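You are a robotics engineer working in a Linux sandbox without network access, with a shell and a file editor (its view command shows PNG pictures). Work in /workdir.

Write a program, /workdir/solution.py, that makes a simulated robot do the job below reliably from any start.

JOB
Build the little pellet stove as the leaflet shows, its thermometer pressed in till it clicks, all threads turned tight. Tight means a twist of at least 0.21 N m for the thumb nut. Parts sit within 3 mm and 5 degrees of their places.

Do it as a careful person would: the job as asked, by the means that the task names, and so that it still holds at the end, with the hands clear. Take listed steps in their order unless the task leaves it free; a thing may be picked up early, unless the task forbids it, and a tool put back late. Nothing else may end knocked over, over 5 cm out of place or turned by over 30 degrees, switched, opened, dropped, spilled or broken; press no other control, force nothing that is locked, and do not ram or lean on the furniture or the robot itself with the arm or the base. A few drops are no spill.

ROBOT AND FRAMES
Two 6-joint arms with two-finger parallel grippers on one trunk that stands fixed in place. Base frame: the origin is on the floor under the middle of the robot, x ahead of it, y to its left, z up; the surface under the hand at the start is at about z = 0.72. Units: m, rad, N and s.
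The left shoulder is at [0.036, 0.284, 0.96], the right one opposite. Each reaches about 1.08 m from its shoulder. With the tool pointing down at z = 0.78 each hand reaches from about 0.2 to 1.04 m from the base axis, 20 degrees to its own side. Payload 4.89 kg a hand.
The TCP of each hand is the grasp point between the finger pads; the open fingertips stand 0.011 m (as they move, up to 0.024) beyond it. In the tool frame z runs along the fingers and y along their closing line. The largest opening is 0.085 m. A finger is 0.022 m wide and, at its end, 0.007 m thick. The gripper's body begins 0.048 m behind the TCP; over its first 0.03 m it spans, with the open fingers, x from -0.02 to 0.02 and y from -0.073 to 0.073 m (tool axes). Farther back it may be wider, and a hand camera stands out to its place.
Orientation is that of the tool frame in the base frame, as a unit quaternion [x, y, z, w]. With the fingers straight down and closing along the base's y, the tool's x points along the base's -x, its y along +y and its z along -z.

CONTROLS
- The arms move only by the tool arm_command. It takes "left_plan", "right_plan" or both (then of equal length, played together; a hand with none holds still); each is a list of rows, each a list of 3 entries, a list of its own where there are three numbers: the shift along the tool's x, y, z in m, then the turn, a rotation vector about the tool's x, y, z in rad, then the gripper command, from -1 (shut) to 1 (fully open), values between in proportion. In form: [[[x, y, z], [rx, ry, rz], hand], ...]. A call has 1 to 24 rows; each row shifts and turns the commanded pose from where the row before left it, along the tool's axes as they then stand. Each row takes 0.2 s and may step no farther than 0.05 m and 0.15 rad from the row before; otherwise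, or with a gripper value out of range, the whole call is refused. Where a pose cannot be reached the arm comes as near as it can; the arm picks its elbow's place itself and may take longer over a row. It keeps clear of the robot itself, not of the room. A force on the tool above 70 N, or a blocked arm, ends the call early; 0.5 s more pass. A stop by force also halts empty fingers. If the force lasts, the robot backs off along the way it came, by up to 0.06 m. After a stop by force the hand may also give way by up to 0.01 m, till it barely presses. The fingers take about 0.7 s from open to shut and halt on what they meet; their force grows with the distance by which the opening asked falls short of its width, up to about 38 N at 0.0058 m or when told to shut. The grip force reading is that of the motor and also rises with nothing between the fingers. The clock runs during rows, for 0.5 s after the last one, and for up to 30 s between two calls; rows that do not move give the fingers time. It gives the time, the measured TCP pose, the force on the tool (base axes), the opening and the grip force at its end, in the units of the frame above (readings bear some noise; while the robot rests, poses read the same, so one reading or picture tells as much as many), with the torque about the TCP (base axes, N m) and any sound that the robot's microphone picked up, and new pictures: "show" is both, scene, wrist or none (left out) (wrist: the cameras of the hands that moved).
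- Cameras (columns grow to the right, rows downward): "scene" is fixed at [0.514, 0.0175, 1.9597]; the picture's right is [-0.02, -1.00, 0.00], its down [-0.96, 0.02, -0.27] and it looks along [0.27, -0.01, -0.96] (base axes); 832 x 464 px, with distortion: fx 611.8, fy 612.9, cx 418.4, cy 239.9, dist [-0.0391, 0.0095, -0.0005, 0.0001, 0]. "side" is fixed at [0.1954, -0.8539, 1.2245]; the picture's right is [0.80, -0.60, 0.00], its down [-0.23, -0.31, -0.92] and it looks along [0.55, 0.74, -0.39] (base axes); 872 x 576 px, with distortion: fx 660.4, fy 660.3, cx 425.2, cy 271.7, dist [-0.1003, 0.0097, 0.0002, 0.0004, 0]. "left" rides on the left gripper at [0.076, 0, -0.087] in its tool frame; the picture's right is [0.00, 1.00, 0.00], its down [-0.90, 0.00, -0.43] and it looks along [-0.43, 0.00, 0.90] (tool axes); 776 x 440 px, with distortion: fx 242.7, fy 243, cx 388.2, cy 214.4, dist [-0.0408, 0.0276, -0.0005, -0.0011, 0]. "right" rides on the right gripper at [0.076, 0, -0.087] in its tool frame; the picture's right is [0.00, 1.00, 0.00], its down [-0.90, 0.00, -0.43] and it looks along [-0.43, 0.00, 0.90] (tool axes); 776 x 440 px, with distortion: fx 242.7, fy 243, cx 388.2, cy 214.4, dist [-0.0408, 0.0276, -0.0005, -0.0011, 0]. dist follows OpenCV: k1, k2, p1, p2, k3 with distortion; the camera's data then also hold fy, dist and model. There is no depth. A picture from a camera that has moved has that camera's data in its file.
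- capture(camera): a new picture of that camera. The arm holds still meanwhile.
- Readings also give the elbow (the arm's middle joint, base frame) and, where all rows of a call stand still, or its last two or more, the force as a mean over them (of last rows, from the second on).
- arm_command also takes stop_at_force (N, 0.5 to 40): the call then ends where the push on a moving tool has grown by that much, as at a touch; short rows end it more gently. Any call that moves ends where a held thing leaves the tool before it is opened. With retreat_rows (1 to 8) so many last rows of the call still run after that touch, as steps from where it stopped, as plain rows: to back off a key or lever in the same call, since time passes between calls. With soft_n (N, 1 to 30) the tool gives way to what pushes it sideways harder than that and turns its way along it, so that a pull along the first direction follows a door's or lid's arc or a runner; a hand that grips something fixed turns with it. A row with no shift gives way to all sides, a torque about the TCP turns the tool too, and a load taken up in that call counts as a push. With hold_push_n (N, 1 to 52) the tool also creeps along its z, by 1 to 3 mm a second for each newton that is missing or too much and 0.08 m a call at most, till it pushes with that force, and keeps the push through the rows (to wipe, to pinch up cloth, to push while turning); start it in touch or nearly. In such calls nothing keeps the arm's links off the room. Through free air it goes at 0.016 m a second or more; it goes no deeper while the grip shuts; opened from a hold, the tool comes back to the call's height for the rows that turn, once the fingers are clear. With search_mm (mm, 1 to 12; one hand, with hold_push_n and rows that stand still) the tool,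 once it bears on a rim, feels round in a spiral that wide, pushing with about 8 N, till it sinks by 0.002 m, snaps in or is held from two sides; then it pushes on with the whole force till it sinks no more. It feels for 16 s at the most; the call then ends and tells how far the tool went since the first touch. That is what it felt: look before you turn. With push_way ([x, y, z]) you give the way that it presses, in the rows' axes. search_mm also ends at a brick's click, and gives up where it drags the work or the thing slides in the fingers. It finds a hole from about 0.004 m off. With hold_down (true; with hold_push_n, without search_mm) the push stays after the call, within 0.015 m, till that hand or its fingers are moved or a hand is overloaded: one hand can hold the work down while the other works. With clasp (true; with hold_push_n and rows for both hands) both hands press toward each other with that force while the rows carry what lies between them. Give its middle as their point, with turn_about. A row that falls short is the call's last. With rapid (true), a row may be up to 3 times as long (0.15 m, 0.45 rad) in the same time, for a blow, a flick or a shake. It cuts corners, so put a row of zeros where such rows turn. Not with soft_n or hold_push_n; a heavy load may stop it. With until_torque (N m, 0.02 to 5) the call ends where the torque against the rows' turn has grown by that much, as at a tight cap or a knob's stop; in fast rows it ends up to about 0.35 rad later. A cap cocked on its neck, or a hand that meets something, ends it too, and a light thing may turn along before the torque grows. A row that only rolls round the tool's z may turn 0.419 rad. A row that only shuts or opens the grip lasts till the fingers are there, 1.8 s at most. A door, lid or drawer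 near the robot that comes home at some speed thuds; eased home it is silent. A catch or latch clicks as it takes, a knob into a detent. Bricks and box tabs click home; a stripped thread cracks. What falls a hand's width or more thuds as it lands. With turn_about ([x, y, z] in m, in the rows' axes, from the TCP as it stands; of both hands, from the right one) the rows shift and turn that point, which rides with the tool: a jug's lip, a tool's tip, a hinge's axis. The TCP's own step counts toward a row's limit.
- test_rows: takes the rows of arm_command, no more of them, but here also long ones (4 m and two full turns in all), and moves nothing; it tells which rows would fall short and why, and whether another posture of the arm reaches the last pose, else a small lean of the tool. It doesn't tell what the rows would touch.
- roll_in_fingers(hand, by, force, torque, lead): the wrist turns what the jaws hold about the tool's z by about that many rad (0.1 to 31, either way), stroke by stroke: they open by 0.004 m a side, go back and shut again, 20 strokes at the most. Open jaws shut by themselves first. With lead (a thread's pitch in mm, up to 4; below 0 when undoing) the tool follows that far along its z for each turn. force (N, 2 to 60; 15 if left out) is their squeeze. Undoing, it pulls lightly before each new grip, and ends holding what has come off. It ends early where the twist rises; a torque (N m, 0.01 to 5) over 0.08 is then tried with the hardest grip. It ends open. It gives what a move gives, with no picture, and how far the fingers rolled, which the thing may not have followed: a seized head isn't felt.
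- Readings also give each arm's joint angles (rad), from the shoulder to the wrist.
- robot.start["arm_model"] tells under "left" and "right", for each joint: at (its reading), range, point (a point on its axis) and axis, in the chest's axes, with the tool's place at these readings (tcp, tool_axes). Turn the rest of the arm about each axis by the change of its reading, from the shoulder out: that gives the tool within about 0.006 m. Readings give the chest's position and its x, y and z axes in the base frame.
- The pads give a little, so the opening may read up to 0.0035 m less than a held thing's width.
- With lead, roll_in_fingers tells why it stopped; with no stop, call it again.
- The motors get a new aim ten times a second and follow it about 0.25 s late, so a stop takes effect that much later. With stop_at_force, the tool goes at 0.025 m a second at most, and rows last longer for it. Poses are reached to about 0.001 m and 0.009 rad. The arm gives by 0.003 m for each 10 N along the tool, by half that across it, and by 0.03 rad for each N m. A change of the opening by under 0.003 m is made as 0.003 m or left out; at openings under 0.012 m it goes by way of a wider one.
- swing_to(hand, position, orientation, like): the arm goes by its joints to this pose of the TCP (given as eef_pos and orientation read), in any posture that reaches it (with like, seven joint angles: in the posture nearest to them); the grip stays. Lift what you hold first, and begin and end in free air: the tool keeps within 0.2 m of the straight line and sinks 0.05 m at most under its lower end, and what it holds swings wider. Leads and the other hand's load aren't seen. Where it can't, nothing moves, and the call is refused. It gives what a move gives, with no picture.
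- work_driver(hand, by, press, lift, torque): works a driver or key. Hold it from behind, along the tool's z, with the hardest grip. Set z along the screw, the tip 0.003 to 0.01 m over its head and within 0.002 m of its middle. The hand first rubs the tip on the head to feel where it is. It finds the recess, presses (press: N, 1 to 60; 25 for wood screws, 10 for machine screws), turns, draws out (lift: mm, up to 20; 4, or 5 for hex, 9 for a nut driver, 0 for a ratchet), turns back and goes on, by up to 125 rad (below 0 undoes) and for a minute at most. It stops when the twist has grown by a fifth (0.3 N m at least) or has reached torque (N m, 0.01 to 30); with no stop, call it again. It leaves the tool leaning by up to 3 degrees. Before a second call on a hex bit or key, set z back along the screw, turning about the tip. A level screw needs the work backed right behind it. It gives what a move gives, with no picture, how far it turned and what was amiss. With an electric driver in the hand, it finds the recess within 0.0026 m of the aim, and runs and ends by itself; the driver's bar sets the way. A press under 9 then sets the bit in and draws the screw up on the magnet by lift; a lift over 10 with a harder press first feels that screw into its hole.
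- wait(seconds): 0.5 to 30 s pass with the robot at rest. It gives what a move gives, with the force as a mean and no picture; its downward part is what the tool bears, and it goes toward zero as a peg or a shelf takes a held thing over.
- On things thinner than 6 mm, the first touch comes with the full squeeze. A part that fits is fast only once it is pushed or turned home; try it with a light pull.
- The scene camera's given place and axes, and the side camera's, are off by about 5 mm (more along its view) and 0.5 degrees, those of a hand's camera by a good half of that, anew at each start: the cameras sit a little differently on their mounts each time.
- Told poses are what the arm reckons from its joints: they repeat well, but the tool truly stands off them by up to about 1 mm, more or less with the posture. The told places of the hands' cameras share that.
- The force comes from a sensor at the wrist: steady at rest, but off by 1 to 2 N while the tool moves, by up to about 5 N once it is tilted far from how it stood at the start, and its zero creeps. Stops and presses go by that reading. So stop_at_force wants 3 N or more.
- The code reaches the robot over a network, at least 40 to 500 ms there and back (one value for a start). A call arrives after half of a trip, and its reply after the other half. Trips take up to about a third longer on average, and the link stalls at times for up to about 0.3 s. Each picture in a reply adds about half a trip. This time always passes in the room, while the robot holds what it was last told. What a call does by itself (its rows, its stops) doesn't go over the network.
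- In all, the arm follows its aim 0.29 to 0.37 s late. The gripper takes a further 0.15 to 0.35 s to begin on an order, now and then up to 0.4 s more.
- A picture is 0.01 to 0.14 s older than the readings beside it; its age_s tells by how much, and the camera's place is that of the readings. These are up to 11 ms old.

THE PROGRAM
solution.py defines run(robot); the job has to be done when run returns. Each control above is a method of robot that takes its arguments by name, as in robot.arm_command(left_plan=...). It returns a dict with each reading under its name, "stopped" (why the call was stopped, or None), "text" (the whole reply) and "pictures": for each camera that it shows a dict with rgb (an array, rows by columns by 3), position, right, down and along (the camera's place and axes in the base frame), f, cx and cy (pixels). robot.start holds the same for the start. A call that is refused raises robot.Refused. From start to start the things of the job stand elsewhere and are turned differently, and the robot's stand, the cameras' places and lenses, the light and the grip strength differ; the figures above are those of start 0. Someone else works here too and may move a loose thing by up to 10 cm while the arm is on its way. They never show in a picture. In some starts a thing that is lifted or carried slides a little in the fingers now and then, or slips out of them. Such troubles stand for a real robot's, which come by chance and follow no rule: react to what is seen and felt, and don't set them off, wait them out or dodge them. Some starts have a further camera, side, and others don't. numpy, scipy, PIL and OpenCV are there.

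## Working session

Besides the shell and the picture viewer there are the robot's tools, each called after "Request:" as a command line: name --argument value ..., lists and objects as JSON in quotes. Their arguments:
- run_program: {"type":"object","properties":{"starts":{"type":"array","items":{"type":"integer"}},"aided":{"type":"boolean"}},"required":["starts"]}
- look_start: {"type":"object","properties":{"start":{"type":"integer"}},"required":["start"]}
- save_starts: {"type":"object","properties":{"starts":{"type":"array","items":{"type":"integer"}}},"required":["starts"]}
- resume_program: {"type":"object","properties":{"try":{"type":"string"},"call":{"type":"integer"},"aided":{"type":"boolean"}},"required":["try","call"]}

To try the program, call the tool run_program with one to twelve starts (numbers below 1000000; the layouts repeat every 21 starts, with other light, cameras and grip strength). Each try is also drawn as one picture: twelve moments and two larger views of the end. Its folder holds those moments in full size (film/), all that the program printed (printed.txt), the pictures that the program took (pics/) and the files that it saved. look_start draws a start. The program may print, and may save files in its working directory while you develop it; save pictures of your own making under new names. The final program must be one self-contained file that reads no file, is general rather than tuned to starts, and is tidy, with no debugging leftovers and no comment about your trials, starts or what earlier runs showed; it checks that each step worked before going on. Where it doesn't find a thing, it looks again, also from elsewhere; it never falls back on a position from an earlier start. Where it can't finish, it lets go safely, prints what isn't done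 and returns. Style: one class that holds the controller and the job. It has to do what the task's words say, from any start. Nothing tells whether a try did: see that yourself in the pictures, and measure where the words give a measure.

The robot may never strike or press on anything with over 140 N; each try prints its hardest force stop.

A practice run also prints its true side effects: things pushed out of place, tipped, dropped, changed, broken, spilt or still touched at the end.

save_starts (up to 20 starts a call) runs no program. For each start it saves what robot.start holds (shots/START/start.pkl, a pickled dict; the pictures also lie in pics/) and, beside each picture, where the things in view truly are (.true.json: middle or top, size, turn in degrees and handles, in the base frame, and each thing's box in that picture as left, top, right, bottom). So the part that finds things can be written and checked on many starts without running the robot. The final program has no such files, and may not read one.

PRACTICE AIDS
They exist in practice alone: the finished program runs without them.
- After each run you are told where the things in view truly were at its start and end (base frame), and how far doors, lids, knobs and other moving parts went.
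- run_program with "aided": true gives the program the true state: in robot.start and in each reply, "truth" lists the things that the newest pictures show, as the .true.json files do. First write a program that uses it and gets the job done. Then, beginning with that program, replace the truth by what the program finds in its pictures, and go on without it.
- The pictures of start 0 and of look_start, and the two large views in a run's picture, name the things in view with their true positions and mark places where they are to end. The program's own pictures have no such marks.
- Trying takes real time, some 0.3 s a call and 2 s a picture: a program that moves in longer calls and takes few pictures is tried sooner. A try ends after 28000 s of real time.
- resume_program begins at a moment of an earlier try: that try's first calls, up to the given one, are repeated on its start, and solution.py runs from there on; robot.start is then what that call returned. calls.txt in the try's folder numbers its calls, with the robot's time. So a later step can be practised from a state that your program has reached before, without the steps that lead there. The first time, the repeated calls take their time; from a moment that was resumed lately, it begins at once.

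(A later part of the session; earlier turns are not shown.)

```bash
cd /workdir; cat src/c_vision.py src/d_control.py
```

```text
# ---------------------------------------------------------------- pictures

def camera_pose(view):
    """Where the camera stood: its told place with the correction found for its mount."""
    return view.told @ view.mount.fix


def project(view, points):
    """The pixels of points that are given in the camera's frame."""
    x, y = (points[:, :2] / np.maximum(points[:, 2:], 1e-3)).T
    k1, k2, p1, p2, k3 = view.dist
    r2 = np.minimum(x * x + y * y, view.widest)
    gain = 1 + r2 * (k1 + r2 * (k2 + r2 * k3))
    return np.c_[x * gain + 2 * p1 * x * y + p2 * (r2 + 2 * x * x),
                 y * gain + 2 * p2 * x * y + p1 * (r2 + 2 * y * y)] * view.focal + view.centre


def make_view(picture, mount, hands):
    """A picture with its camera's data, and the hands (model, pose) that may hide things in it."""
    u, _, vt = np.linalg.svd(np.array([picture['right'], picture['down'], picture['along']], float).T)
    told = frame(picture['position'])
    told[:3, :3] = u @ vt
    image = cv2.GaussianBlur(np.asarray(picture['rgb'], np.float32), (0, 0), 0.7)
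    focal = np.array([picture['f'], picture.get('fy', picture['f'])])
    centre = np.array([picture['cx'], picture['cy']])
    return Record(image=image + 12, told=told, mount=mount, hands=hands, focal=focal, centre=centre, grey=None,
                  dist=np.array(picture.get('dist', np.zeros(5)), float), widest=1.2 * np.sum((centre / focal) ** 2))


def sample(image, pixels):
    """The picture's values at these pixels, an array of any shape by two."""
    listed = pixels.reshape(len(pixels), -1, 2).astype(np.float32)
    values = cv2.remap(image, listed, None, cv2.INTER_LINEAR, borderMode=cv2.BORDER_REPLICATE)
    return values.reshape(*pixels.shape[:-1], -1)


def shades(view, points):
    """The logarithms of the picture's colours at these points (base frame), an array of any shape by three."""
    pixels = project(view, carry(inverse(camera_pose(view)), points.reshape(-1, 3)))
    return np.log(sample(view.image, pixels.reshape(*points.shape[:-1], 2)))


def commonest(shade):
    """The middle of the densest cluster among these shades."""
    spots = np.c_[shade[:, [0, 2]] - shade[:, 1:2], shade.mean(1) / 5]
    near = size(spots[:, None] - spots[None]) < 0.045
    return np.median(shade[near[near.sum(1).argmax()]], 0)


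def likeness(view, shade, paint, upward):
    """How much these shades look like a paint (0 to 1) on a face whose normal points so far upward."""
    paint = np.where((paint == SHEET) & (upward > 0.5), STEEL, paint)
    red, green, blue = np.moveaxis(shade - view.grey, -1, 0)
    colour = np.stack([red - green, blue - green, (red + green + blue) / 3 + 0.35 * (upward < 0.5)], -1)
    spread = COLOURS[paint, 3:] + np.multiply.outer(upward < 0.5, (0.03, 0.03, 0.12))
    return np.exp(-0.5 * np.mean(((colour - COLOURS[paint, :3]) / spread) ** 2, -1))


def in_sight(view, points, others=(), border=4):
    """Which points (base frame) lie in the picture, hidden neither by a hand nor by the other things."""
    camera = camera_pose(view)
    local = carry(inverse(camera), points)
    pixels = project(view, local)
    rows, columns = view.image.shape[:2]
    seen = (local[:, 2] > 0.03) & np.all((pixels > border) & (pixels < (columns - border, rows - border)), 1)
    for shape, pose in (*view.hands, *others):
        if seen.any():
            eye = carry(inverse(pose), camera[:3, 3])
            rays = carry(inverse(pose), points[seen]) - eye
            seen[seen] = trace(shape, eye, unit(rays))[0] > size(rays) - 0.002
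    return seen


def facing_edges(shape, pose, eye):
    """The model's edge points that show from the eye, with their tangents and the directions across them.

    Each also has the sign of the contrast expected across it (0: unknown), a weight that is low for bare steel, which
    mirrors what is round it, and tells whether the paint changes there.
    """
    eye = carry(inverse(pose), eye)
    points, tangents = outline_points(shape, eye)
    reach = size(points - eye)
    across = np.cross(unit(points - eye), tangents)
    slant = size(across)
    across = unit(across)
    (d0, n0, p0), (d1, n1, p1) = (trace(shape, eye, unit(points + across * side - eye)) for side in (-2e-4, 2e-4))
    nearer = np.minimum(d0, d1)
    bold = (p0 != p1) | np.isinf(d0 + d1)
    shows = bold | (abs(d0.clip(0, 9) - d1.clip(0, 9)) > 0.004) | (np.sum(n0 * n1, 1) < 0.9)
    keep = (nearer - reach < 0.003) & (reach - nearer < 0.0045) & (slant > 0.25) & shows
    tones = [np.where(np.isfinite(d), TONES[p] + 0.5 * (n @ pose[2, :3] - 1), 0.0)
             for d, n, p in ((d0, n0, p0), (d1, n1, p1))]
    contrast = np.nan_to_num(tones[1] - tones[0])
    weight = np.where(((p0 == STEEL) | np.isinf(d0)) & ((p1 == STEEL) | np.isinf(d1)), 0.3, 1.0)
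    return [values[keep] for values in (points, tangents, across, np.sign(contrast) * (abs(contrast) > 0.3), weight, bold)]


def facing_surface(shape, pose, eye, count=400):
    """Points spread over the side of the model that shows from the eye, with their paints and how they face up."""
    eye = carry(inverse(pose), eye)
    rays = unit(np.random.default_rng(0).uniform(shape.low, shape.high, (count, 3)) - eye)
    depths, normals, paints = trace(shape, eye, rays)
    hit = np.isfinite(depths)
    return eye + rays[hit] * depths[hit, None], paints[hit], normals[hit] @ pose[2, :3]


def visible_edges(view, shape, pose, others=()):
    """Those facing edges that lie in the view and that nothing hides."""
    *facing, _ = facing_edges(shape, pose, camera_pose(view)[:3, 3])
    seen = in_sight(view, carry(pose, facing[0]), others)
    points, tangents, across, sign, weight = (values[seen] for values in facing)
    return Record(view=view, points=points, tangents=tangents, across=across, sign=sign, weight=weight,
                  part=seen.sum() / max(1, len(seen)))


def edge_pixels(edges, pose, camera=None):
    """Where the edge points fall in their view, and the unit normals of the edges there."""
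    local = inverse(camera_pose(edges.view) if camera is None else camera) @ pose
    pixels, ahead, aside = (project(edges.view, carry(local, edges.points + 1e-4 * way))
                            for way in (0, edges.tangents, edges.across))
    normals = unit(ahead - pixels)[:, ::-1] * (1, -1)
    return pixels, normals * np.sign(np.sum(normals * (aside - pixels), 1))[:, None]


def edge_profiles(edges, pixels, normals, reach):
    """How strongly the picture shows the expected edge at each half pixel along each normal."""
    steps = np.arange(-reach - 1, reach + 1.1, 0.5)
    lines = pixels[:, None] + steps[:, None] * normals[:, None]
    along = normals[:, None, ::-1] * (1, -1)
    values = sum(sample(edges.view.image, lines + k * along) for k in (-1.5, 0, 1.5)) / 3
    level = cv2.blur(values, (21, 1), borderType=cv2.BORDER_REFLECT)
    slope = (values[:, 2:] - values[:, :-2]) / level[:, 1:-1]
    grey = slope.mean(2)
    colour = (size(slope - grey[..., None]) - 0.012).clip(0)
    grey = np.where(edges.sign[:, None] == 0, abs(grey), (grey * edges.sign[:, None]).clip(0))
    return steps[1:-1], np.hypot(grey, colour)


def match_edges(edges, pose, reach):
    """For each edge point the pixel of the best edge near it, its normal, how clear it is (0 to 1) and the profile."""
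    pixels, normals = edge_pixels(edges, pose)
    steps, strength = edge_profiles(edges, pixels, normals, reach)
    before, middle, after = strength[:, :-2], strength[:, 1:-1], strength[:, 2:]
    clear = np.where((middle >= before) & (middle > after), middle ** 2 / (middle ** 2 + FAINT ** 2), 0)
    best = np.argmax(clear * middle ** 0.25 * np.exp(-0.7 * (steps[1:-1] / reach) ** 2), 1)
    before, middle, after, clear = (v[np.arange(len(best)), best] for v in (before, middle, after, clear))
    offset = steps[1:-1][best] + (0.25 * (before - after) / np.minimum(before - 2 * middle + after, -1e-9)).clip(-1, 1)
    return pixels + normals * offset[:, None], normals, clear, strength


def best_jump(strength, slopes, spread, reach):
    """The step that brings most edge points onto edges, found by breeding ever finer trial steps from the best ones."""
    widths = np.linalg.cholesky(np.linalg.inv(slopes.T @ slopes / len(slopes) * (3 / reach) ** 2 + np.diag(spread ** -2.0)))
    random = np.random.default_rng(0)
    few = random.permutation(len(slopes))[:400]
    merit, slopes = (strength / (strength + 4 * FAINT))[few], slopes[few]
    trials = np.zeros((1, len(spread)))
    for count, scale, keep in ((2000, 1.5, 40), (1000, 0.6, 25), (700, 0.35, 12), (400, 0.2, 1)):
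        changes = random.normal(size=(count, len(spread))) * random.uniform(0, scale, (count, 1)) @ widths.T
        trials = np.vstack([trials, np.resize(trials, changes.shape) + changes])
        places = np.rint(2 * (trials @ slopes.T + reach)).astype(int).clip(0, merit.shape[1] - 1)
        scores = merit[np.arange(len(few)), places].mean(1) - 0.003 * np.sum((trials / spread) ** 2, 1)
        trials = trials[np.argsort(-scores)[:keep]]
    return trials[0]


def fit(views, shape, pose, slack, others=(), reaches=(5, 2.5, 1.5), calibrate=False, pivot=None):
    """Moves the model till its edges lie on those of the pictures.

    slack is how far it may shift and turn along the axes of pivot (left out: level axes at its own origin). With
    calibrate the cameras' mounts are corrected too. Gives the pose and the share of the edge points that were found.
    """
    pivot = frame(pose[:3, 3], Z * yaw_of(pose)) if pivot is None else pivot
    mounts = list({id(v.mount): v.mount for v in views}.values()) if calibrate else []
    spread = np.concatenate([slack] + [m.slack for m in mounts])
    free = np.flatnonzero(spread)
    start, state, share = inverse(pivot) @ pose, np.zeros(len(spread)), 0.0
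    for k, mount in enumerate(mounts, 1):
        state[6 * k:6 * k + 6] = *mount.fix[:3, 3], *turn_of(mount.fix)

    def apply(values):
        for k, mount in enumerate(mounts, 1):
            mount.fix = frame(*values[6 * k:6 * k + 6].reshape(2, 3))
        return pivot @ frame(values[:3], values[3:6]) @ start

    def misses(values):
        moved = apply(values)
        return np.concatenate([np.sum((project(e.view, carry(inverse(camera_pose(e.view)) @ moved, e.points))
                                       - found) * normals, 1) for e, (found, normals, *_) in zip(all_edges, matches)])

    for reach in reaches:
        all_edges = [e for e in (visible_edges(v, shape, pose, others) for v in views) if len(e.points) > 5]
        if not all_edges:
            return pose, 0.0
        matches = [match_edges(e, pose, reach) for e in all_edges]
        weight = np.concatenate([e.weight for e in all_edges])
        clear = np.concatenate([m[2] for m in matches]) * weight / weight.mean()
        miss = misses(state)
        slopes = np.array([(misses(state + 1e-5 * np.eye(len(state))[k]) - miss) / 1e-5 for k in free]).T
        step, trust = np.zeros(len(free)), min(1.0, 40 * len(matches) / len(miss))
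        if reach > 3.5:
            step = best_jump(np.vstack([m[3] for m in matches]), slopes, spread[free], reach)
        else:
            for _ in range(6):
                weights = trust * clear / (1 + ((miss + slopes @ step) / (0.35 * reach)) ** 2) ** 2
                step = -np.linalg.solve((slopes.T * weights) @ slopes + np.diag(spread[free] ** -2.0),
                                        (slopes.T * weights) @ miss + state[free] / spread[free] ** 2)
        state[free] += step
        pose = apply(state)
        share = float(np.mean(clear * (abs(miss + slopes @ step) < 1.0)))
    return pose, share


def colour_match(views, shape, pose, others=()):
    """How well the model's paints agree with the pictures (0 to 1)."""
    likes = [[]]
    for view in views:
        points, paints, upward = facing_surface(shape, pose, camera_pose(view)[:3, 3])
        points = carry(pose, points)
        likes.append(likeness(view, shades(view, points), paints, upward)[in_sight(view, points, others)])
    likes = np.concatenate(likes)
    return likes.sum() / max(1, len(likes))


def read_needle(view, pose):
    """The thermometer's pose, turned about its stem so that it has the needle where the picture shows it."""
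    angles = np.radians(np.arange(360))
    spokes = np.insert(direction(angles).T[:, None] * np.linspace(0.004, 0.01, 7)[:, None], 2, 0.037, 2)
    shade = shades(view, carry(pose, spokes))
    redness = (0.5 * shade[..., 0] - shade[..., 1]).mean(1)
    redness = sum(np.roll(redness, k) * (7 - abs(k)) for k in range(-6, 7)) / 49
    if redness.max() - np.median(redness) < 0.04:
        return pose
    return pose @ frame(turn=Z * (angles[redness.argmax()] - NEEDLE))


def propose(view, shape, rest, angles, area, half):
    """Poses of a model that lies on the table as rest says, turned by one of the angles: the likeliest first.

    The search covers half[0] by half[1] to either side of the pose area. The picture is laid flat at the heights of
    the model's points, and each of them votes with the edge or the colour that it finds there.
    """
    radius = size(carry(rest, shape.points)[:, :2]).max()
    cell = max(0.0025, radius / 30)
    rim = int(radius / cell) + 2
    xs, ys = (np.arange(-int(h / cell) - rim, int(h / cell) + rim + 1) * cell for h in half)
    ground = carry(area, np.stack(np.meshgrid(xs, ys, 0.0, indexing='ij'), -1)[:, :, 0])
    inner = ground[rim:-rim, rim:-rim]
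    eye = camera_pose(view)[:3, 3]

    @cache
    def layer(level):
        points = ground + Z * level
        coarse = in_sight(view, points[::4, ::4].reshape(-1, 3)).reshape(points[::4, ::4].shape[:2])
        shade = shades(view, points)
        slopes = [cv2.Sobel(shade, cv2.CV_32F, dx, 1 - dx) / 8 for dx in (0, 1)]
        return shade, slopes, coarse.repeat(4, 0).repeat(4, 1)[:len(xs), :len(ys)]

    @cache
    def edge_cue(level, sector):
        _, (along_x, along_y), seen = layer(level)
        cos, sin = np.cos(sector * np.pi / 12), np.sin(sector * np.pi / 12)
        strength = (size(along_y * cos - along_x * sin) - 1.5 * size(along_x * cos + along_y * sin)).clip(0)
        return np.where(seen, strength / (strength + 0.06), 0.15).astype(np.float32)

    @cache
    def paint_cue(level, paint, upward):
        shade, _, seen = layer(level)
        return np.where(seen, likeness(view, shade, paint, upward), 0.3).astype(np.float32)

    def votes(points, cue, *keys):
        total = np.zeros(inner.shape[:2], np.float32)
        chosen = np.linspace(0, len(points) - 1, min(60, len(points))).astype(int)
        for k in chosen:
            row, column = np.rint(points[k, :2] / cell).astype(int) + rim
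            level = round(points[k, 2] / 2 / cell) * 2 * cell
            total += cue(level, *(key[k] for key in keys))[row:row + len(total), column:column + total.shape[1]]
        return total / max(1, len(chosen))

    scores = []
    for angle in angles:
        lying = frame(turn=Z * angle) @ rest
        points, tangents, *_, bold = facing_edges(shape, area @ lying, eye)
        tangents = tangents @ lying[:3, :3].T
        level = bold & (abs(tangents[:, 2]) < 0.4)
        sectors = np.rint(np.arctan2(tangents[level, 1], tangents[level, 0]) * 12 / np.pi).astype(int) % 12
        surface, paints, upward = facing_surface(shape, area @ lying, eye)
        scores.append(votes(carry(lying, points[level]), edge_cue, sectors)
                      * votes(carry(lying, surface), paint_cue, paints, upward > 0.5))
    best, turns = np.max(scores, 0), np.argmax(scores, 0)
    while best.max() > 0.1:
        row, column = np.unravel_index(best.argmax(), best.shape)
        yield area @ frame((xs[row + rim], ys[column + rim], 0), Z * angles[turns[row, column]]) @ rest
        best[size(inner - inner[row, column]) < 0.02] = 0


# ---------------------------------------------------------------- the robot at work

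FAST, CARRYING, NEAR, FEELING, CREEPING = 0.045, 0.03, 0.012, 0.003, 0.001  # lengths of a row
STILL = [0, 0, 0]
SENSOR_BACK = 0.14  # about a point so far behind the TCP the moment reads with the least noise


class StoveBuilder:
    """The controller and the job. One hand works at a time; a setback in a step is raised as a RuntimeError."""

    def __init__(self, robot):
        self.robot = robot
        self.hand = 'left'
        self.load = self.in_hand = self.held_width = self.turn = self.errand = None
        self.opening = dict.fromkeys(SIDES, WIDEST)
        self.mounts = {camera: Record(fix=np.eye(4), slack=np.repeat((shift, turn), 3)) for camera, shift, turn
                       in (('left', 0.003, 0.005), ('right', 0.003, 0.005), ('scene', 0.006, 0.009))}
        self.things, self.done = [], []
        self.table = self.base = self.home = self.last_place = None
        self.note(robot.start)
        self.middle = (self.tools['left'][:3, 3] + self.tools['right'][:3, 3]) / 2
        self.rests = {hand: self.rest_pose(hand, bearing(hand, self.tools[hand][:3, 3])[0]) for hand in SIDES}

    # ------------------------------------------------------------ moving

    @property
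    def tool(self):
        return self.tools[self.hand]

    def note(self, reply):
        """Keeps the readings of a reply."""
        self.reply = reply
        self.tools = {hand: frame(reply[f'{hand}_eef_pos'], Rotation.from_quat(reply[f'{hand}_orientation']).as_rotvec())
                      for hand in SIDES}
        self.width = reply[f'{self.hand}_gripper_width']
        self.force = np.array(reply[f'{self.hand}_contact_force'])
        self.moment = np.array(reply[f'{self.hand}_moment'])
        if self.load:
            self.load.pose = self.tool @ self.in_hand

    def grip_command(self):
        return 2 * self.opening[self.hand] / WIDEST - 1

    def play(self, rows, **options):
        """Plays rows on the working hand. Tells why it was stopped, if it was."""
        for first in range(0, len(rows), 24):
            self.note(self.robot.arm_command(**{f'{self.hand}_plan': rows[first:first + 24]}, **options))
            if self.load and (self.width < self.held_width - 0.0025 or 'left the tool' in self.reply['text']):
                lost, self.load = self.load, None
                lost.known = False
                raise RuntimeError(f'the {lost.name} slipped out of the fingers')
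            if self.reply['stopped']:
                return self.reply['stopped']
        return None

    def stand(self, rows=2, **options):
        return self.play([[STILL, STILL, self.grip_command()]] * rows, **options)

    def move(self, goal, step=NEAR, **options):
        """Goes straight to the goal. Tells why it was stopped, if it was."""
        return self.play(rows_along([self.tool, goal], step, self.grip_command()), **options)

    def nudge(self, *shifts, turn=STILL):
        """Makes these small steps (base axes), and then stands still for a steady reading."""
        rows = [[(shift @ self.tool[:3, :3]).tolist(), list(turn), self.grip_command()] for shift in shifts]
        self.play(rows + [[STILL, STILL, self.grip_command()]] * 3)

    def settle(self, goal):
        """Brings the load to the goal as nearly as the arm's steps of a millimetre allow."""
        if self.move(goal @ inverse(self.in_hand), 0.005, stop_at_force=6):
            return
        for _ in range(2):
            shift = np.round((goal - self.load.pose)[:3, 3] / 0.00105) * MM * (1, 1, 0)
            turn = turn_of(inverse(self.tool) @ goal @ inverse(self.in_hand))
            turn *= abs(turn) > 0.006
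            if shift.any() or turn.any():
                self.nudge(shift, turn=turn.tolist())
        LOG('    miss', POSE(inverse(goal) @ self.load.pose)) #D

    def set_fingers(self, opening):
        self.opening[self.hand] = min(WIDEST, opening)
        self.stand(1)

    def release(self, opening):
        self.load = None
        self.set_fingers(opening)

    def clearance(self, hand, poses, opening, load=None, in_hand=None, without=()):
        """The least gap between the arm, with its load, and all else in these poses; -1 if one is out of reach."""
        points = gripper(round(opening, 3)).points
        if load:
            points = np.vstack([points, carry(in_hand, load.shape.points[::2])])
        arms = [arm_balls(hand, pose) for pose in poses]
        if any(arm is None for arm in arms):
            return -1.0
        balls = np.vstack(arms + [np.c_[carry(pose, points), np.zeros(len(points))] for pose in poses])
        other = 'left' if hand == 'right' else 'right'
        idle = np.vstack([arm_balls(other, self.rests[other]), (*self.rests[other][:3, 3], 0.075), (0, 0, 0.9, 0.17)])
        outer = np.vstack([arm[9:] for arm in arms] + [(*pose[:3, 3], 0.075) for pose in poses])
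        gap = np.min(size(outer[:, None, :3] - idle[:, :3]) - outer[:, 3:] - idle[:, 3])
        for shape, pose in self.scenery(load, *without) + self.room():
            local = carry(inverse(pose), balls[:, :3])
            near = np.max(np.maximum(shape.low - local, local - shape.high), 1) < balls[:, 3] + 0.04
            if near.any():
                gap = min(gap, np.min(distance(shape, local[near]) - balls[near, 3]))
        return min(gap, 0.04)

    def route(self, goal):
        """Poses along a clear way to the goal. An empty hand keeps well up; a load stays low and off other things."""
        hand, opening, start = self.hand, max(self.width, self.opening[self.hand]), self.tool
        gap = partial(self.clearance, hand, opening=opening, load=self.load, in_hand=self.in_hand)
        needs = [min(0.01, gap([end])) - 0.003 for end in (start, goal)]
        if apart(start, goal) < 0.04 and angle_between(start, goal) < 0.4 and gap(line(start, goal)) > min(needs):
            return line(start, goal)
        rims = HAND_BALLS[:, None, :3] + HAND_BALLS[:, None, 3:] * np.array([X, -X, Y, -Y, Z])
        carried = carry(self.in_hand, self.load.shape.points) if self.load else np.zeros((1, 3))
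        hanging = np.vstack([carried, gripper(round(opening, 3)).points[::2], *rims])
        floor, slope = (TABLE, 1.5) if self.load else (TABLE + 0.11, 0.5)
        ground = relief(self.scenery(self.load), 0.02 if self.load else 0.035)

        def way(laps, spare, bulge):
            poses = np.array([drawn_in(hand, shifted(pose, Z * (max(start[2, 3], goal[2, 3]) - pose[2, 3])))
                              for pose in arc(hand, start, goal, laps, bulge)])
            places = poses[:, :3, 3]
            offsets = hanging @ poses[:, :3, :3].transpose(0, 2, 1)
            under = ground(places[:, None] + offsets).clip(floor)
            levels = np.max(under + spare - offsets[..., 2], 1)
            levels[[0, -1]] = np.maximum(levels[[0, -1]], (start[2, 3], goal[2, 3]))
            gone = np.cumsum(size(np.diff(places, axis=0, prepend=places[:1])))
            levels = cv2.dilate(levels, np.ones(3)).ravel()
            places[:, 2] = np.max(levels - slope * abs(gone[:, None] - gone), 1)
            risk = places[:, 2] - TABLE + 0.1 * (under[:, :len(carried)].max(1) > floor + 0.005)
            if self.load:
                risk += np.any(abs(carry(inverse(self.table), places)[:, :2]) > np.subtract(TABLE_HALF, 0.05), 1)
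            return np.diff(gone) @ (0.05 + risk[1:]), poses

        bulges = [np.zeros(2)] + [length * direction(k * np.pi / 4) for length in (0.07, 0.15, 0.25) for k in range(8)]
        for spare, laps in product((0.02, 0.07, 0.14), (0, 1, -1)):
            if not all(posture(hand, drawn_in(hand, shifted(pose, Z * (0.95 - pose[2, 3]))))
                       for pose in arc(hand, start, goal, laps, bulges[0])[2:-2:2]):
                continue
            ways = (way(laps, spare, bulge) for bulge in bulges)
            for _, poses in sorted(ways, key=lambda way: way[0]) if self.load else ways:
                across = [drawn_in(hand, pose) for pose in poses]
                up, down = line(start, across[0]), line(across[-1], goal)
                if gap(up) > needs[0] and gap(down) > needs[1] and all(
                        gap(half) > min(0.012, gap(half[:1]) - 0.003)
                        for half in (across[:len(across) // 2], across[:len(across) // 2 - 1:-1])):
                    return up + across + down
        raise RuntimeError('there is no clear way')

    def travel(self, goal):
        if self.play(rows_along(self.route(goal), CARRYING if self.load else FAST, self.grip_command())):
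            raise RuntimeError('the arm was stopped on its way')
        if size((goal - self.tool)[:3, 3]) > 0.02 or angle_between(goal, self.tool) > 0.15:
            raise RuntimeError('the arm did not get where it was sent')

    @staticmethod
    def rest_pose(hand, heading):
        return flat(*shoulder(hand)[:2], heading, 1.08) @ frame(X * 0.29, Z * 0.45 * SIDES[hand]) @ DOWN

    def rest(self):
        """Takes the working hand out of the way."""
        self.opening[self.hand] = WIDEST if self.width > 0.06 else self.opening[self.hand]
        if size(self.tool[:3, 3] - self.rests[self.hand][:3, 3]) > 0.02:
            self.travel(self.rests[self.hand])

    def use(self, hand):
        if hand != self.hand:
            self.rest()
            self.hand = hand
            self.note(self.reply)

    # ------------------------------------------------------------ looking

    def view_of(self, camera, picture):
        hands = [camera] if camera in SIDES else SIDES
        view = make_view(picture, self.mounts[camera], [
            (gripper(round(min(WIDEST, self.reply[f'{hand}_gripper_width']), 3)), self.tools[hand]) for hand in hands])
        area, half = (flat(*self.middle[:2]), (0.3, 0.3)) if self.table is None else (self.table, TABLE_HALF)
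        eye = camera_pose(view)
        rays = np.c_[np.random.default_rng(0).uniform(-1, 1, (1200, 2)) * view.centre / view.focal, np.ones(1200)] @ eye[:3, :3].T
        ground = eye[:3, 3] + rays * (TABLE - eye[2, 3]) / rays[:, 2:]
        ground = ground[in_sight(view, ground)]
        bare = np.all(abs(carry(inverse(area), ground)[:, :2]) < half, 1) & in_sight(view, ground, self.scenery() + self.room())
        view.grey = commonest(shades(view, ground[bare] if bare.sum() > 20 else ground))
        SNAP(self, camera, view) #D
        return view

    def look(self):
        """A picture of the working hand's camera, taken at rest."""
        self.stand(show='wrist')
        return self.view_of(self.hand, self.reply['pictures'][self.hand])

    def overview(self):
        self.rest()
        return self.view_of('scene', self.robot.capture(camera='scene')['pictures']['scene'])

    def scenery(self, *without):
        """The models and poses of the known things, which may hide others."""
        return [(t.shape, t.pose) for t in self.things if t.known and not among(t, without)]

    def room(self):
        return [] if self.table is None else [(ROOM, self.table)]
```

```bash
cd /workdir; cat src/e_find.py; cat src/z_dev.py
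```

```text
    def hands_for(self, point):
        return sorted(SIDES, key=lambda hand: bearing(hand, point)[1] - 0.1 * (hand == self.hand))

    def look_at(self, point, reach, hands=None, roll=0.0):
        """Brings a hand's camera to this distance from the point and takes a picture; None if no hand can."""
        hands = hands or self.hands_for(point)
        for lean, hand, turn in product(np.radians(np.arange(0, 61, 15)), hands, (0, 0.5, -0.5)):
            heading = bearing(hand, point)[0] + 0.15 * SIDES[hand] + turn
            pose = frame(turn=Z * heading) @ frame(turn=Y * -lean) @ frame(turn=Z * roll) @ DOWN
            pose[:3, 3] = point - pose[:3, :3] @ (LENS + reach * np.array([-0.17, 0, 0.985]))
            if self.clearance(hand, [pose], WIDEST) > 0.025:
                self.use(hand)
                self.opening[hand] = WIDEST
                self.travel(pose)
                return self.look()
        return None

    def look_across(self, tool):
        """A picture of what lies under this pose of the tool with the hand turned well aside, if there is room for that."""
        for lift, roll in product((0.02, 0.06, 0.11), (1.4, 0.9)):
            poses = [shifted(tool @ frame(turn=Z * roll * side), Z * lift) for side in (1, -1)]
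            poses = [pose for pose in poses if self.clearance(self.hand, [pose], self.opening[self.hand]) > 0.015]
            if poses:
                self.travel(min(poses, key=lambda pose: posture(self.hand, pose).strain))
                return [self.look()]
        return []

    def rate(self, thing, views, pose, freely=False):
        """Fits a loose thing to the views from this pose on, at its height and tilt or else freely.

        Gives the pose and how surely the thing is there (0 to 1).
        """
        spins = thing.name in ROUND and lean_of(pose) < 0.3
        sways = thing.name in PLATE_PLACES and not has_fallen(pose)
        slack, pivot, others = (0.01, 0.01, 0.0003, 0, 0.05 * sways, 0 if spins else 0.06), None, self.scenery(thing)
        if freely:
            slack, pivot = (0.008, 0.008, 0.008, 0.15, 0.15, 0 if spins else 0.1), frame(middle_of(thing.shape, pose))
        elif has_fallen(pose):
            slack, pivot = (0.01, 0.01, 0.0003, 0, 0, 0 if spins else 0.15), frame(middle_of(thing.shape, pose))
        found, share = fit(views, thing.shape, pose, slack, others, (14, 8) * freely + (10, 5, 2.5, 1.5)[freely:], pivot=pivot)
        shown = max(visible_edges(view, thing.shape, found, others).part for view in views)
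        sureness = share * colour_match(views, thing.shape, found, others) * min(1.0, shown / 0.35)
        if thing.name == 'thermometer' and views[-1].mount is not self.mounts['scene'] and not has_fallen(pose):
            found = read_needle(views[-1], found)
        return found if freely else shifted(found, Z * (pose[2, 3] - found[2, 3])), sureness

    def is_vacant(self, thing, pose):
        """Whether no other known thing is where this one would be. Only what stands on the table needs the room above."""
        if tilt_of(pose) > 0.1 or not on_table(thing.shape, pose):
            middle = middle_of(thing.shape, pose)
            core = middle + np.multiply.outer((0.3, 0.6), carry(pose, thing.shape.points[::3]) - middle).reshape(-1, 3)
            return all(np.mean(distance(shape, carry(inverse(place), core)) < -0.001) < 0.25
                       for shape, place in self.scenery(thing) + self.room())
        own = footprint(thing.shape, [pose], 0)
        others = [footprint(shape, [place], 0) for shape, place in self.scenery(thing) if on_table(shape, place)]
        return all(overlap(own, other) < 0.3 * min(cv2.contourArea(own), cv2.contourArea(other)) for other in others)

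    def proposals(self, thing, view, rest, area, half, swing=np.pi):
        """Vacant poses in an area of the view for a thing that lies as rest says, turned by swing at most."""
        sides = LIKE_SIDES.get(thing.name, 1) if lean_of(rest) < 0.3 else 1
        pitch = 0.2 if thing.name in ROUND else 0.07
        steps = round(min(swing, np.pi / sides) / pitch) if sides < 24 else 0
        proposed = propose(view, thing.shape, rest, np.arange(-steps, steps + 1) * pitch, area, half)
        return (pose for pose in islice(proposed, 60) if self.is_vacant(thing, pose))

    def find(self, thing, view, area, half, rests=(np.eye(4),), swing=np.pi, guesses=(), enough=0.4):
        """Searches an area of the view for a thing, turned by swing at most. Tells whether it is there."""
        poses = list(guesses)
        for rest in rests:
            poses += islice(self.proposals(thing, view, rest, area, half, swing), 3)
        if rests and swing == np.pi and thing.name in ('base', 'hood', 'full rack'):
            poses += [pose @ frame(turn=Z * np.pi) for pose in poses[:3]]
        rated = [self.rate(thing, [view], pose) for pose in poses]
        pose, sureness = max((r for r in rated if self.is_vacant(thing, r[0])), key=lambda r: r[1], default=(None, 0))
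        LOG(f'  find {thing.name} {sureness:.2f} of', np.round([r[1] for r in rated], 2), POSE(pose), TRUE(thing.name, pose)) #D
        found = sureness > enough * (0.8 if thing.name in ('base', 'hopper') else 1)
        if found:
            thing.pose, thing.known = pose, True
        return found

    def find_near(self, thing, view):
        """Finds a thing at or near its last place, and brings the places of its neighbours up to date."""
        area = ground_of(thing.pose)
        rests = [inverse(area) @ thing.pose]
        found = (self.find(thing, view, area, (0, 0), (), guesses=[thing.pose], enough=0.27 if has_fallen(thing.pose) else 0.55)
                 or self.find(thing, view, area, (0.025, 0.025), rests, 0.15, enough=0.65)
                 or self.find(thing, view, area, (0.13, 0.13), rests, guesses=[thing.pose]))
        for other in self.things:
            if not among(other, (thing, self.base, self.load)) and other.known and apart(other.pose, area) < 0.2:
                pose, sureness = self.rate(other, [view], other.pose)
                other.pose = pose if sureness > 0.55 else other.pose
        return found

    def sightings(self, thing, view, area, half, heaped=True):
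        """Where a lost thing may lie in an area of the view, any way up, also on other things: (pose, sureness), best first."""
        ground = relief(self.scenery(thing), 0.005)
        grid = carry(area, [(x, y, 0) for x in np.linspace(-1, 1, 41) * half[0] for y in np.linspace(-1, 1, 41) * half[1]])
        levels, counts = np.unique(np.rint((ground(grid) - TABLE) / 0.011) * 0.011, return_counts=True)
        falls = FALLS.get(thing.name, [np.eye(4)])
        poses = [thing.taken_at] + [self.seat_of(step) for step in STEPS[len(self.done):][:1] if step.name == thing.name]
        for rest in falls:
            poses += islice(self.proposals(thing, view, rest, area, half), 2)
        for level, rest in product([levels[k] for k in np.argsort(-counts)[:5] if levels[k] and counts[k] > 25 and heaped], falls[:3]):
            poses += islice((pose for pose in self.proposals(thing, view, rest, shifted(area, Z * level), half)
                             if np.mean(abs(ground(carry(pose, thing.shape.points)) - TABLE - level) < 0.012) > 0.25), 2)
        rated = (self.rate(thing, [view], pose) for pose in poses)
        return sorted((r for r in rated if self.is_vacant(thing, r[0])), key=lambda r: -r[1])

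    def inspect(self, thing, spot):
        """Looks closely round a spot, and from three sides at what looks like the thing. Gives its pose and the sureness."""
        reach = 0.16 + 0.7 * size(thing.shape.high - thing.shape.low)
        view = self.look_at(spot, max(0.25, reach))
        seen = view and self.sightings(thing, view, flat(*spot[:2]), (0.15, 0.15))
        LOG('  glance', *['%.2f/%d/%s' % (s, np.degrees(tilt_of(p)), (middle_of(thing.shape, p) * 1e3).round()) for p, s in (seen or [])[:4]]) #D
        if not seen or seen[0][1] < 0.22:
            return None, 0.0
        middle = middle_of(thing.shape, seen[0][0])
        aims = (middle + np.append(0.3 * reach * direction(bearing(self.hand, middle)[0] + turn), 0) for turn in (1.3, -1.3, np.pi))
        views = list(filter(None, (self.look_at(aim, 0.8 * reach) for aim in aims))) or [view]
        seen = seen[:3] + self.sightings(thing, views[-1], flat(*middle[:2]), (0.04, 0.04))[:6]
        rated = [self.rate(thing, views, pose) for pose, _ in seen]
        likeliest = max(rated, key=lambda r: r[1])[0]
        ground = flat(*middle_of(thing.shape, likeliest)[:2], yaw_of(likeliest), lowest(thing.shape, likeliest))
        for rest, turn in product(FALLS.get(thing.name, []), np.arange(12) * np.pi / 6):
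            if thing.name in ROUND and lean_of(rest) > 0.3:
                rated.append(self.rate(thing, views, ground @ frame(turn=Z * turn) @ rest))
        best = max(sureness for _, sureness in rated)
        for pose, _ in sorted(rated, key=lambda r: -r[1])[:6] if thing.name in STAGES else ():
            askew, sureness = self.rate(thing, views, pose, freely=True)
            if lowest(thing.shape, askew) > TABLE - 0.003 and sureness > best + 0.09 * on_table(thing.shape, askew):
                rated.append((askew, sureness))
        LOG('  inspect', *['%.2f/%d/%d' % (s, np.degrees(tilt_of(p)), (lowest(thing.shape, p) - TABLE) * 1e3) for p, s in sorted(rated, key=lambda r: -r[1])[:10]]) #D
        pose, sureness = max((r for r in rated if self.is_vacant(thing, r[0])), key=lambda r: r[1], default=(None, 0.0))
        LOG('  inspected', thing.name, round(sureness, 2), POSE(pose), 'tilt', None if pose is None else round(np.degrees(tilt_of(pose))), TRUE(thing.name, pose)) #D
        return pose, sureness

    def search(self, thing):
        """Looks for a thing where it last was, then all over the table from above, then with the hands' cameras."""
        LOG('search', thing.name) #D
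        area, half = (flat(*self.middle[:2]), (0.6, 0.6)) if self.table is None else (self.table, TABLE_HALF)
        thing.known, last = False, np.append(middle_of(thing.shape, thing.pose)[:2], TABLE + 0.02)

        def spots():
            yield last
            view = self.overview()
            seen = self.sightings(thing, view, area, half, heaped=False)
            LOG('  overview', *['%.2f/%d/%s' % (s, np.degrees(tilt_of(p)), (middle_of(thing.shape, p) * 1e3).round()) for p, s in seen[:6]]) #D
            yield from (middle_of(thing.shape, pose) for pose, sureness in seen if sureness > 0.2)
            grid = carry(area, [(x, y, 0.02) for x in (-0.28, -0.03, 0.22) for y in np.linspace(-0.48, 0.48, 5)])
            yield from sorted(grid, key=lambda spot: size(spot - last))

        visited, pose, sureness = [], None, 0.0
        for spot in spots():
            if all(size(spot - other) > 0.06 for other in visited):
                visited.append(spot)
                pose, sureness = max((pose, sureness), self.inspect(thing, spot), key=lambda r: r[1])
                if sureness > 0.38:
                    break
        if sureness < 0.28:
            raise RuntimeError(f'the {thing.name} is nowhere to be seen')
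        thing.pose, thing.known = pose, True

    def add(self, name, pose=None):
        known, pose = pose is not None, flat(*self.middle[:2]) if pose is None else pose
        thing = Record(name=name, shape=SHAPES[name], known=known, pose=pose, taken_at=pose)
        self.things.append(thing)
        return thing

    def find_table(self, view):
        """Fits the table's outline round the base, and picks resting places for the hands that keep off the wall."""
        self.table, share = fit([view], TOP, ground_of(self.base.pose), (0.01, 0.01, 0, 0, 0, 0.01), self.scenery())
        LOG('table', POSE(inverse(self.base.pose) @ self.table), round(share, 2)) #D
        for hand in SIDES:
            poses = (self.rest_pose(hand, heading * SIDES[hand]) for heading in np.arange(-0.3, -1.2, -0.15))
            self.rests[hand] = next((p for p in poses if self.clearance(hand, [p], WIDEST) > 0.035), self.rests[hand])

    def survey(self):
        """Finds the base, the table and all the parts."""
        self.things = []
        for hand in SIDES:
            self.use(hand)
            self.rest()
        view = self.overview()
        self.base = self.add('base')
        if not self.find(self.base, view, flat(*self.middle[:2]), (0.6, 0.6)):
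            self.search(self.base)
        self.find_table(view)
        for hand in SIDES:
            self.hand = hand
            self.note(self.reply)
            self.rest()
        seen = self.base.pose
        self.find_base()
        view.mount.fix = inverse(view.told) @ self.base.pose @ inverse(seen) @ camera_pose(view)
        fit([view], self.base.shape, self.base.pose, np.zeros(6), reaches=(3, 2, 1.5), calibrate=True)
        self.find_table(view)
        view = self.overview()
        missing = []
        for name in ('hood', 'full rack', *['brick'] * 4, 'grate', 'hopper', 'nut', 'nut', 'stand', 'lid', 'thermometer',
                     'cowl', 'chimney'):
            if not self.find(self.add(name), view, self.table, TABLE_HALF):
                missing.append(self.things[-1])
        for thing in missing:
            self.search(thing)
        rack = self.named('full rack')[0]
        rack.name, rack.shape = 'rack', SHAPES['rack']
        for name, place in PLATE_PLACES.items():
            self.add(name, rack.pose @ place)
        self.calibrate()
        self.home = self.last_place = self.base.pose

    def named(self, name):
        return [thing for thing in self.things if thing.name == name]

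    def find_base(self, hands=None, reaches=(0.27, 0.33, 0.39)):
        """Looks at the base from near by and finds its pose. Gives the view."""
        for reach in reaches:
            view = self.look_at(carry(self.base.pose, Z * self.base.shape.high[2] / 2), reach, hands)
            if view and self.find_near(self.base, view):
                return view
        raise RuntimeError('the base does not show where it should be')

    def calibrate(self):
        """Finds how the hands' cameras truly sit, from pictures of the base with each hand turned to all sides."""
        base = self.base
        for hand in self.hands_for(base.pose[:3, 3])[::-1]:
            views = [self.look_at(carry(base.pose, Z * 0.03), reach, [hand], roll)
                     for reach, roll in ((0.2, 1.9), (0.3, 0.6), (0.2, -0.6), (0.27, -1.9))]
            views = [view for view in views if view]
            if len(views) < 3:
                continue
            mount, before, results = self.mounts[hand], self.mounts[hand].fix, []
            for depth in (0, -0.007, 0.007, -0.013, 0.013):
                mount.fix = before @ frame(Z * depth)
                pose, share = fit(views, base.shape, base.pose, (0.01, 0.01, 0, 0, 0, 0.05), self.scenery(base),
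                                  (14, 10, 6, 3, 2, 1.5, 1.5), calibrate=True)
                LOG('calibrated', hand, len(views), round(share, 2), POSE(mount.fix), POSE(pose)) #D
                results.append((share, pose, mount.fix))
                if share > 0.62:
                    break
            share, pose, fix = max(results, key=lambda result: result[0])
            if share < 0.45:
                mount.fix = before
                raise RuntimeError('the pictures of the base do not agree')
            base.pose, mount.fix = pose, fix


import pickle, time, os, json
np.set_printoptions(precision=3, suppress=True, linewidth=200)
DEV = Record(robot=None, calls=0, truth=[], t0=time.time(), log=None)
NAMES = {'fire brick': 'brick', 'flame guard': 'guard', 'stove front': 'front', 'fire grate': 'grate', 'stove hood': 'hood', 'chimney pipe': 'chimney', 'rain cowl': 'cowl', 'pellet hopper': 'hopper', 'hopper lid': 'lid', 'thumb nut': 'nut', 'stove thermometer': 'thermometer', 'thermometer block': 'stand'}
def LOG(*a):
    if DEV.log is None: DEV.log = open('log.txt', 'a', buffering=1)
    print(f'[{DEV.calls}]', *a, file=DEV.log)
def POSE(p):
    return '-' if p is None else '(%.1f %.1f %.1f | %.2f %.2f %.2f)' % (*(p[:3, 3] * 1e3), *np.degrees(turn_of(p)))
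def TRUE(name, pose):
    c = [t for t in DEV.truth if NAMES.get(t['name']) == name]
    if not c or pose is None: return ''
    sh = SHAPES[name]; mid = carry(pose, (sh.low + sh.high) / 2 + Z * 0.005 * (name == 'cowl'))
    t = min(c, key=lambda t: size(mid - t['centre']))
    return 'err %s tilt %s yaw %s' % (((mid - t['centre']) * 1e3).round(1), t['tilt'], t['yaw'])
class Counting:
    def __init__(s, r): s.r = r; s.Refused = r.Refused; s.start = r.start; DEV.truth = r.start.get('truth', [])
    def __getattr__(s, n):
        f = getattr(s.r, n)
        def g(**k):
            DEV.calls += 1; out = f(**k); DEV.truth = out.get('truth') or DEV.truth
            if n != 'capture' and (out.get('stopped') or 'sound' in out.get('text', '').lower() or n != 'arm_command'):
                LOG('   *', n, {a: b for a, b in k.items() if 'plan' not in a}, out.get('stopped'), [l for l in out['text'].splitlines() if not l.startswith(('left_', 'right_', 'chest', 'time'))][:4])
            return out
        return g
def SNAP(b, camera, view):
    os.makedirs('snaps', exist_ok=True); name = f'snaps/{DEV.calls:04d}'
    cv2.imwrite(name + '.png', (view.image - 12)[..., ::-1].clip(0, 255).astype('u1'))
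    pickle.dump(dict(view={k: v for k, v in vars(view).items() if k not in ('image', 'hands')}, camera=camera, hand=b.hand, tools=b.tools, width=b.width, done=len(b.done), in_hand=b.in_hand,
                     things=[(t.name, t.pose, t.known, t is b.load) for t in b.things], truth=DEV.truth, table=b.table), open(name + '.pkl', 'wb'))
def SAVE(b, tag):
    d = {k: v for k, v in b.__dict__.items() if k not in ('robot', 'reply', 'survey', 'draw_near')}
    pickle.dump((DEV.calls, d), open(f'state_{DEV.calls}.pkl', 'wb')); LOG('== checkpoint', tag, 't', b.reply['time'], 'real', round(time.time() - DEV.t0))
def LOAD(robot, path, cls=None):
    b = (cls or StoveBuilder)(Counting(robot)); DEV.calls, d = pickle.load(open(path, 'rb')); b.__dict__.update(d); b.note(robot.start)
    for t in b.things: t.shape = SHAPES[t.name]; t.taken_at = getattr(t, 'taken_at', t.pose)
    if b.home is not None: b.survey = lambda: None
    if b.done: b.draw_near = lambda: None
    b.done = STEPS[:len(b.done)]
    if b.base: b.base.shape = model(BASE + [moved(s, st.place[:3, 3]) for st in b.done for s in SHAPES[st.name].solids], 5)
    return b
```

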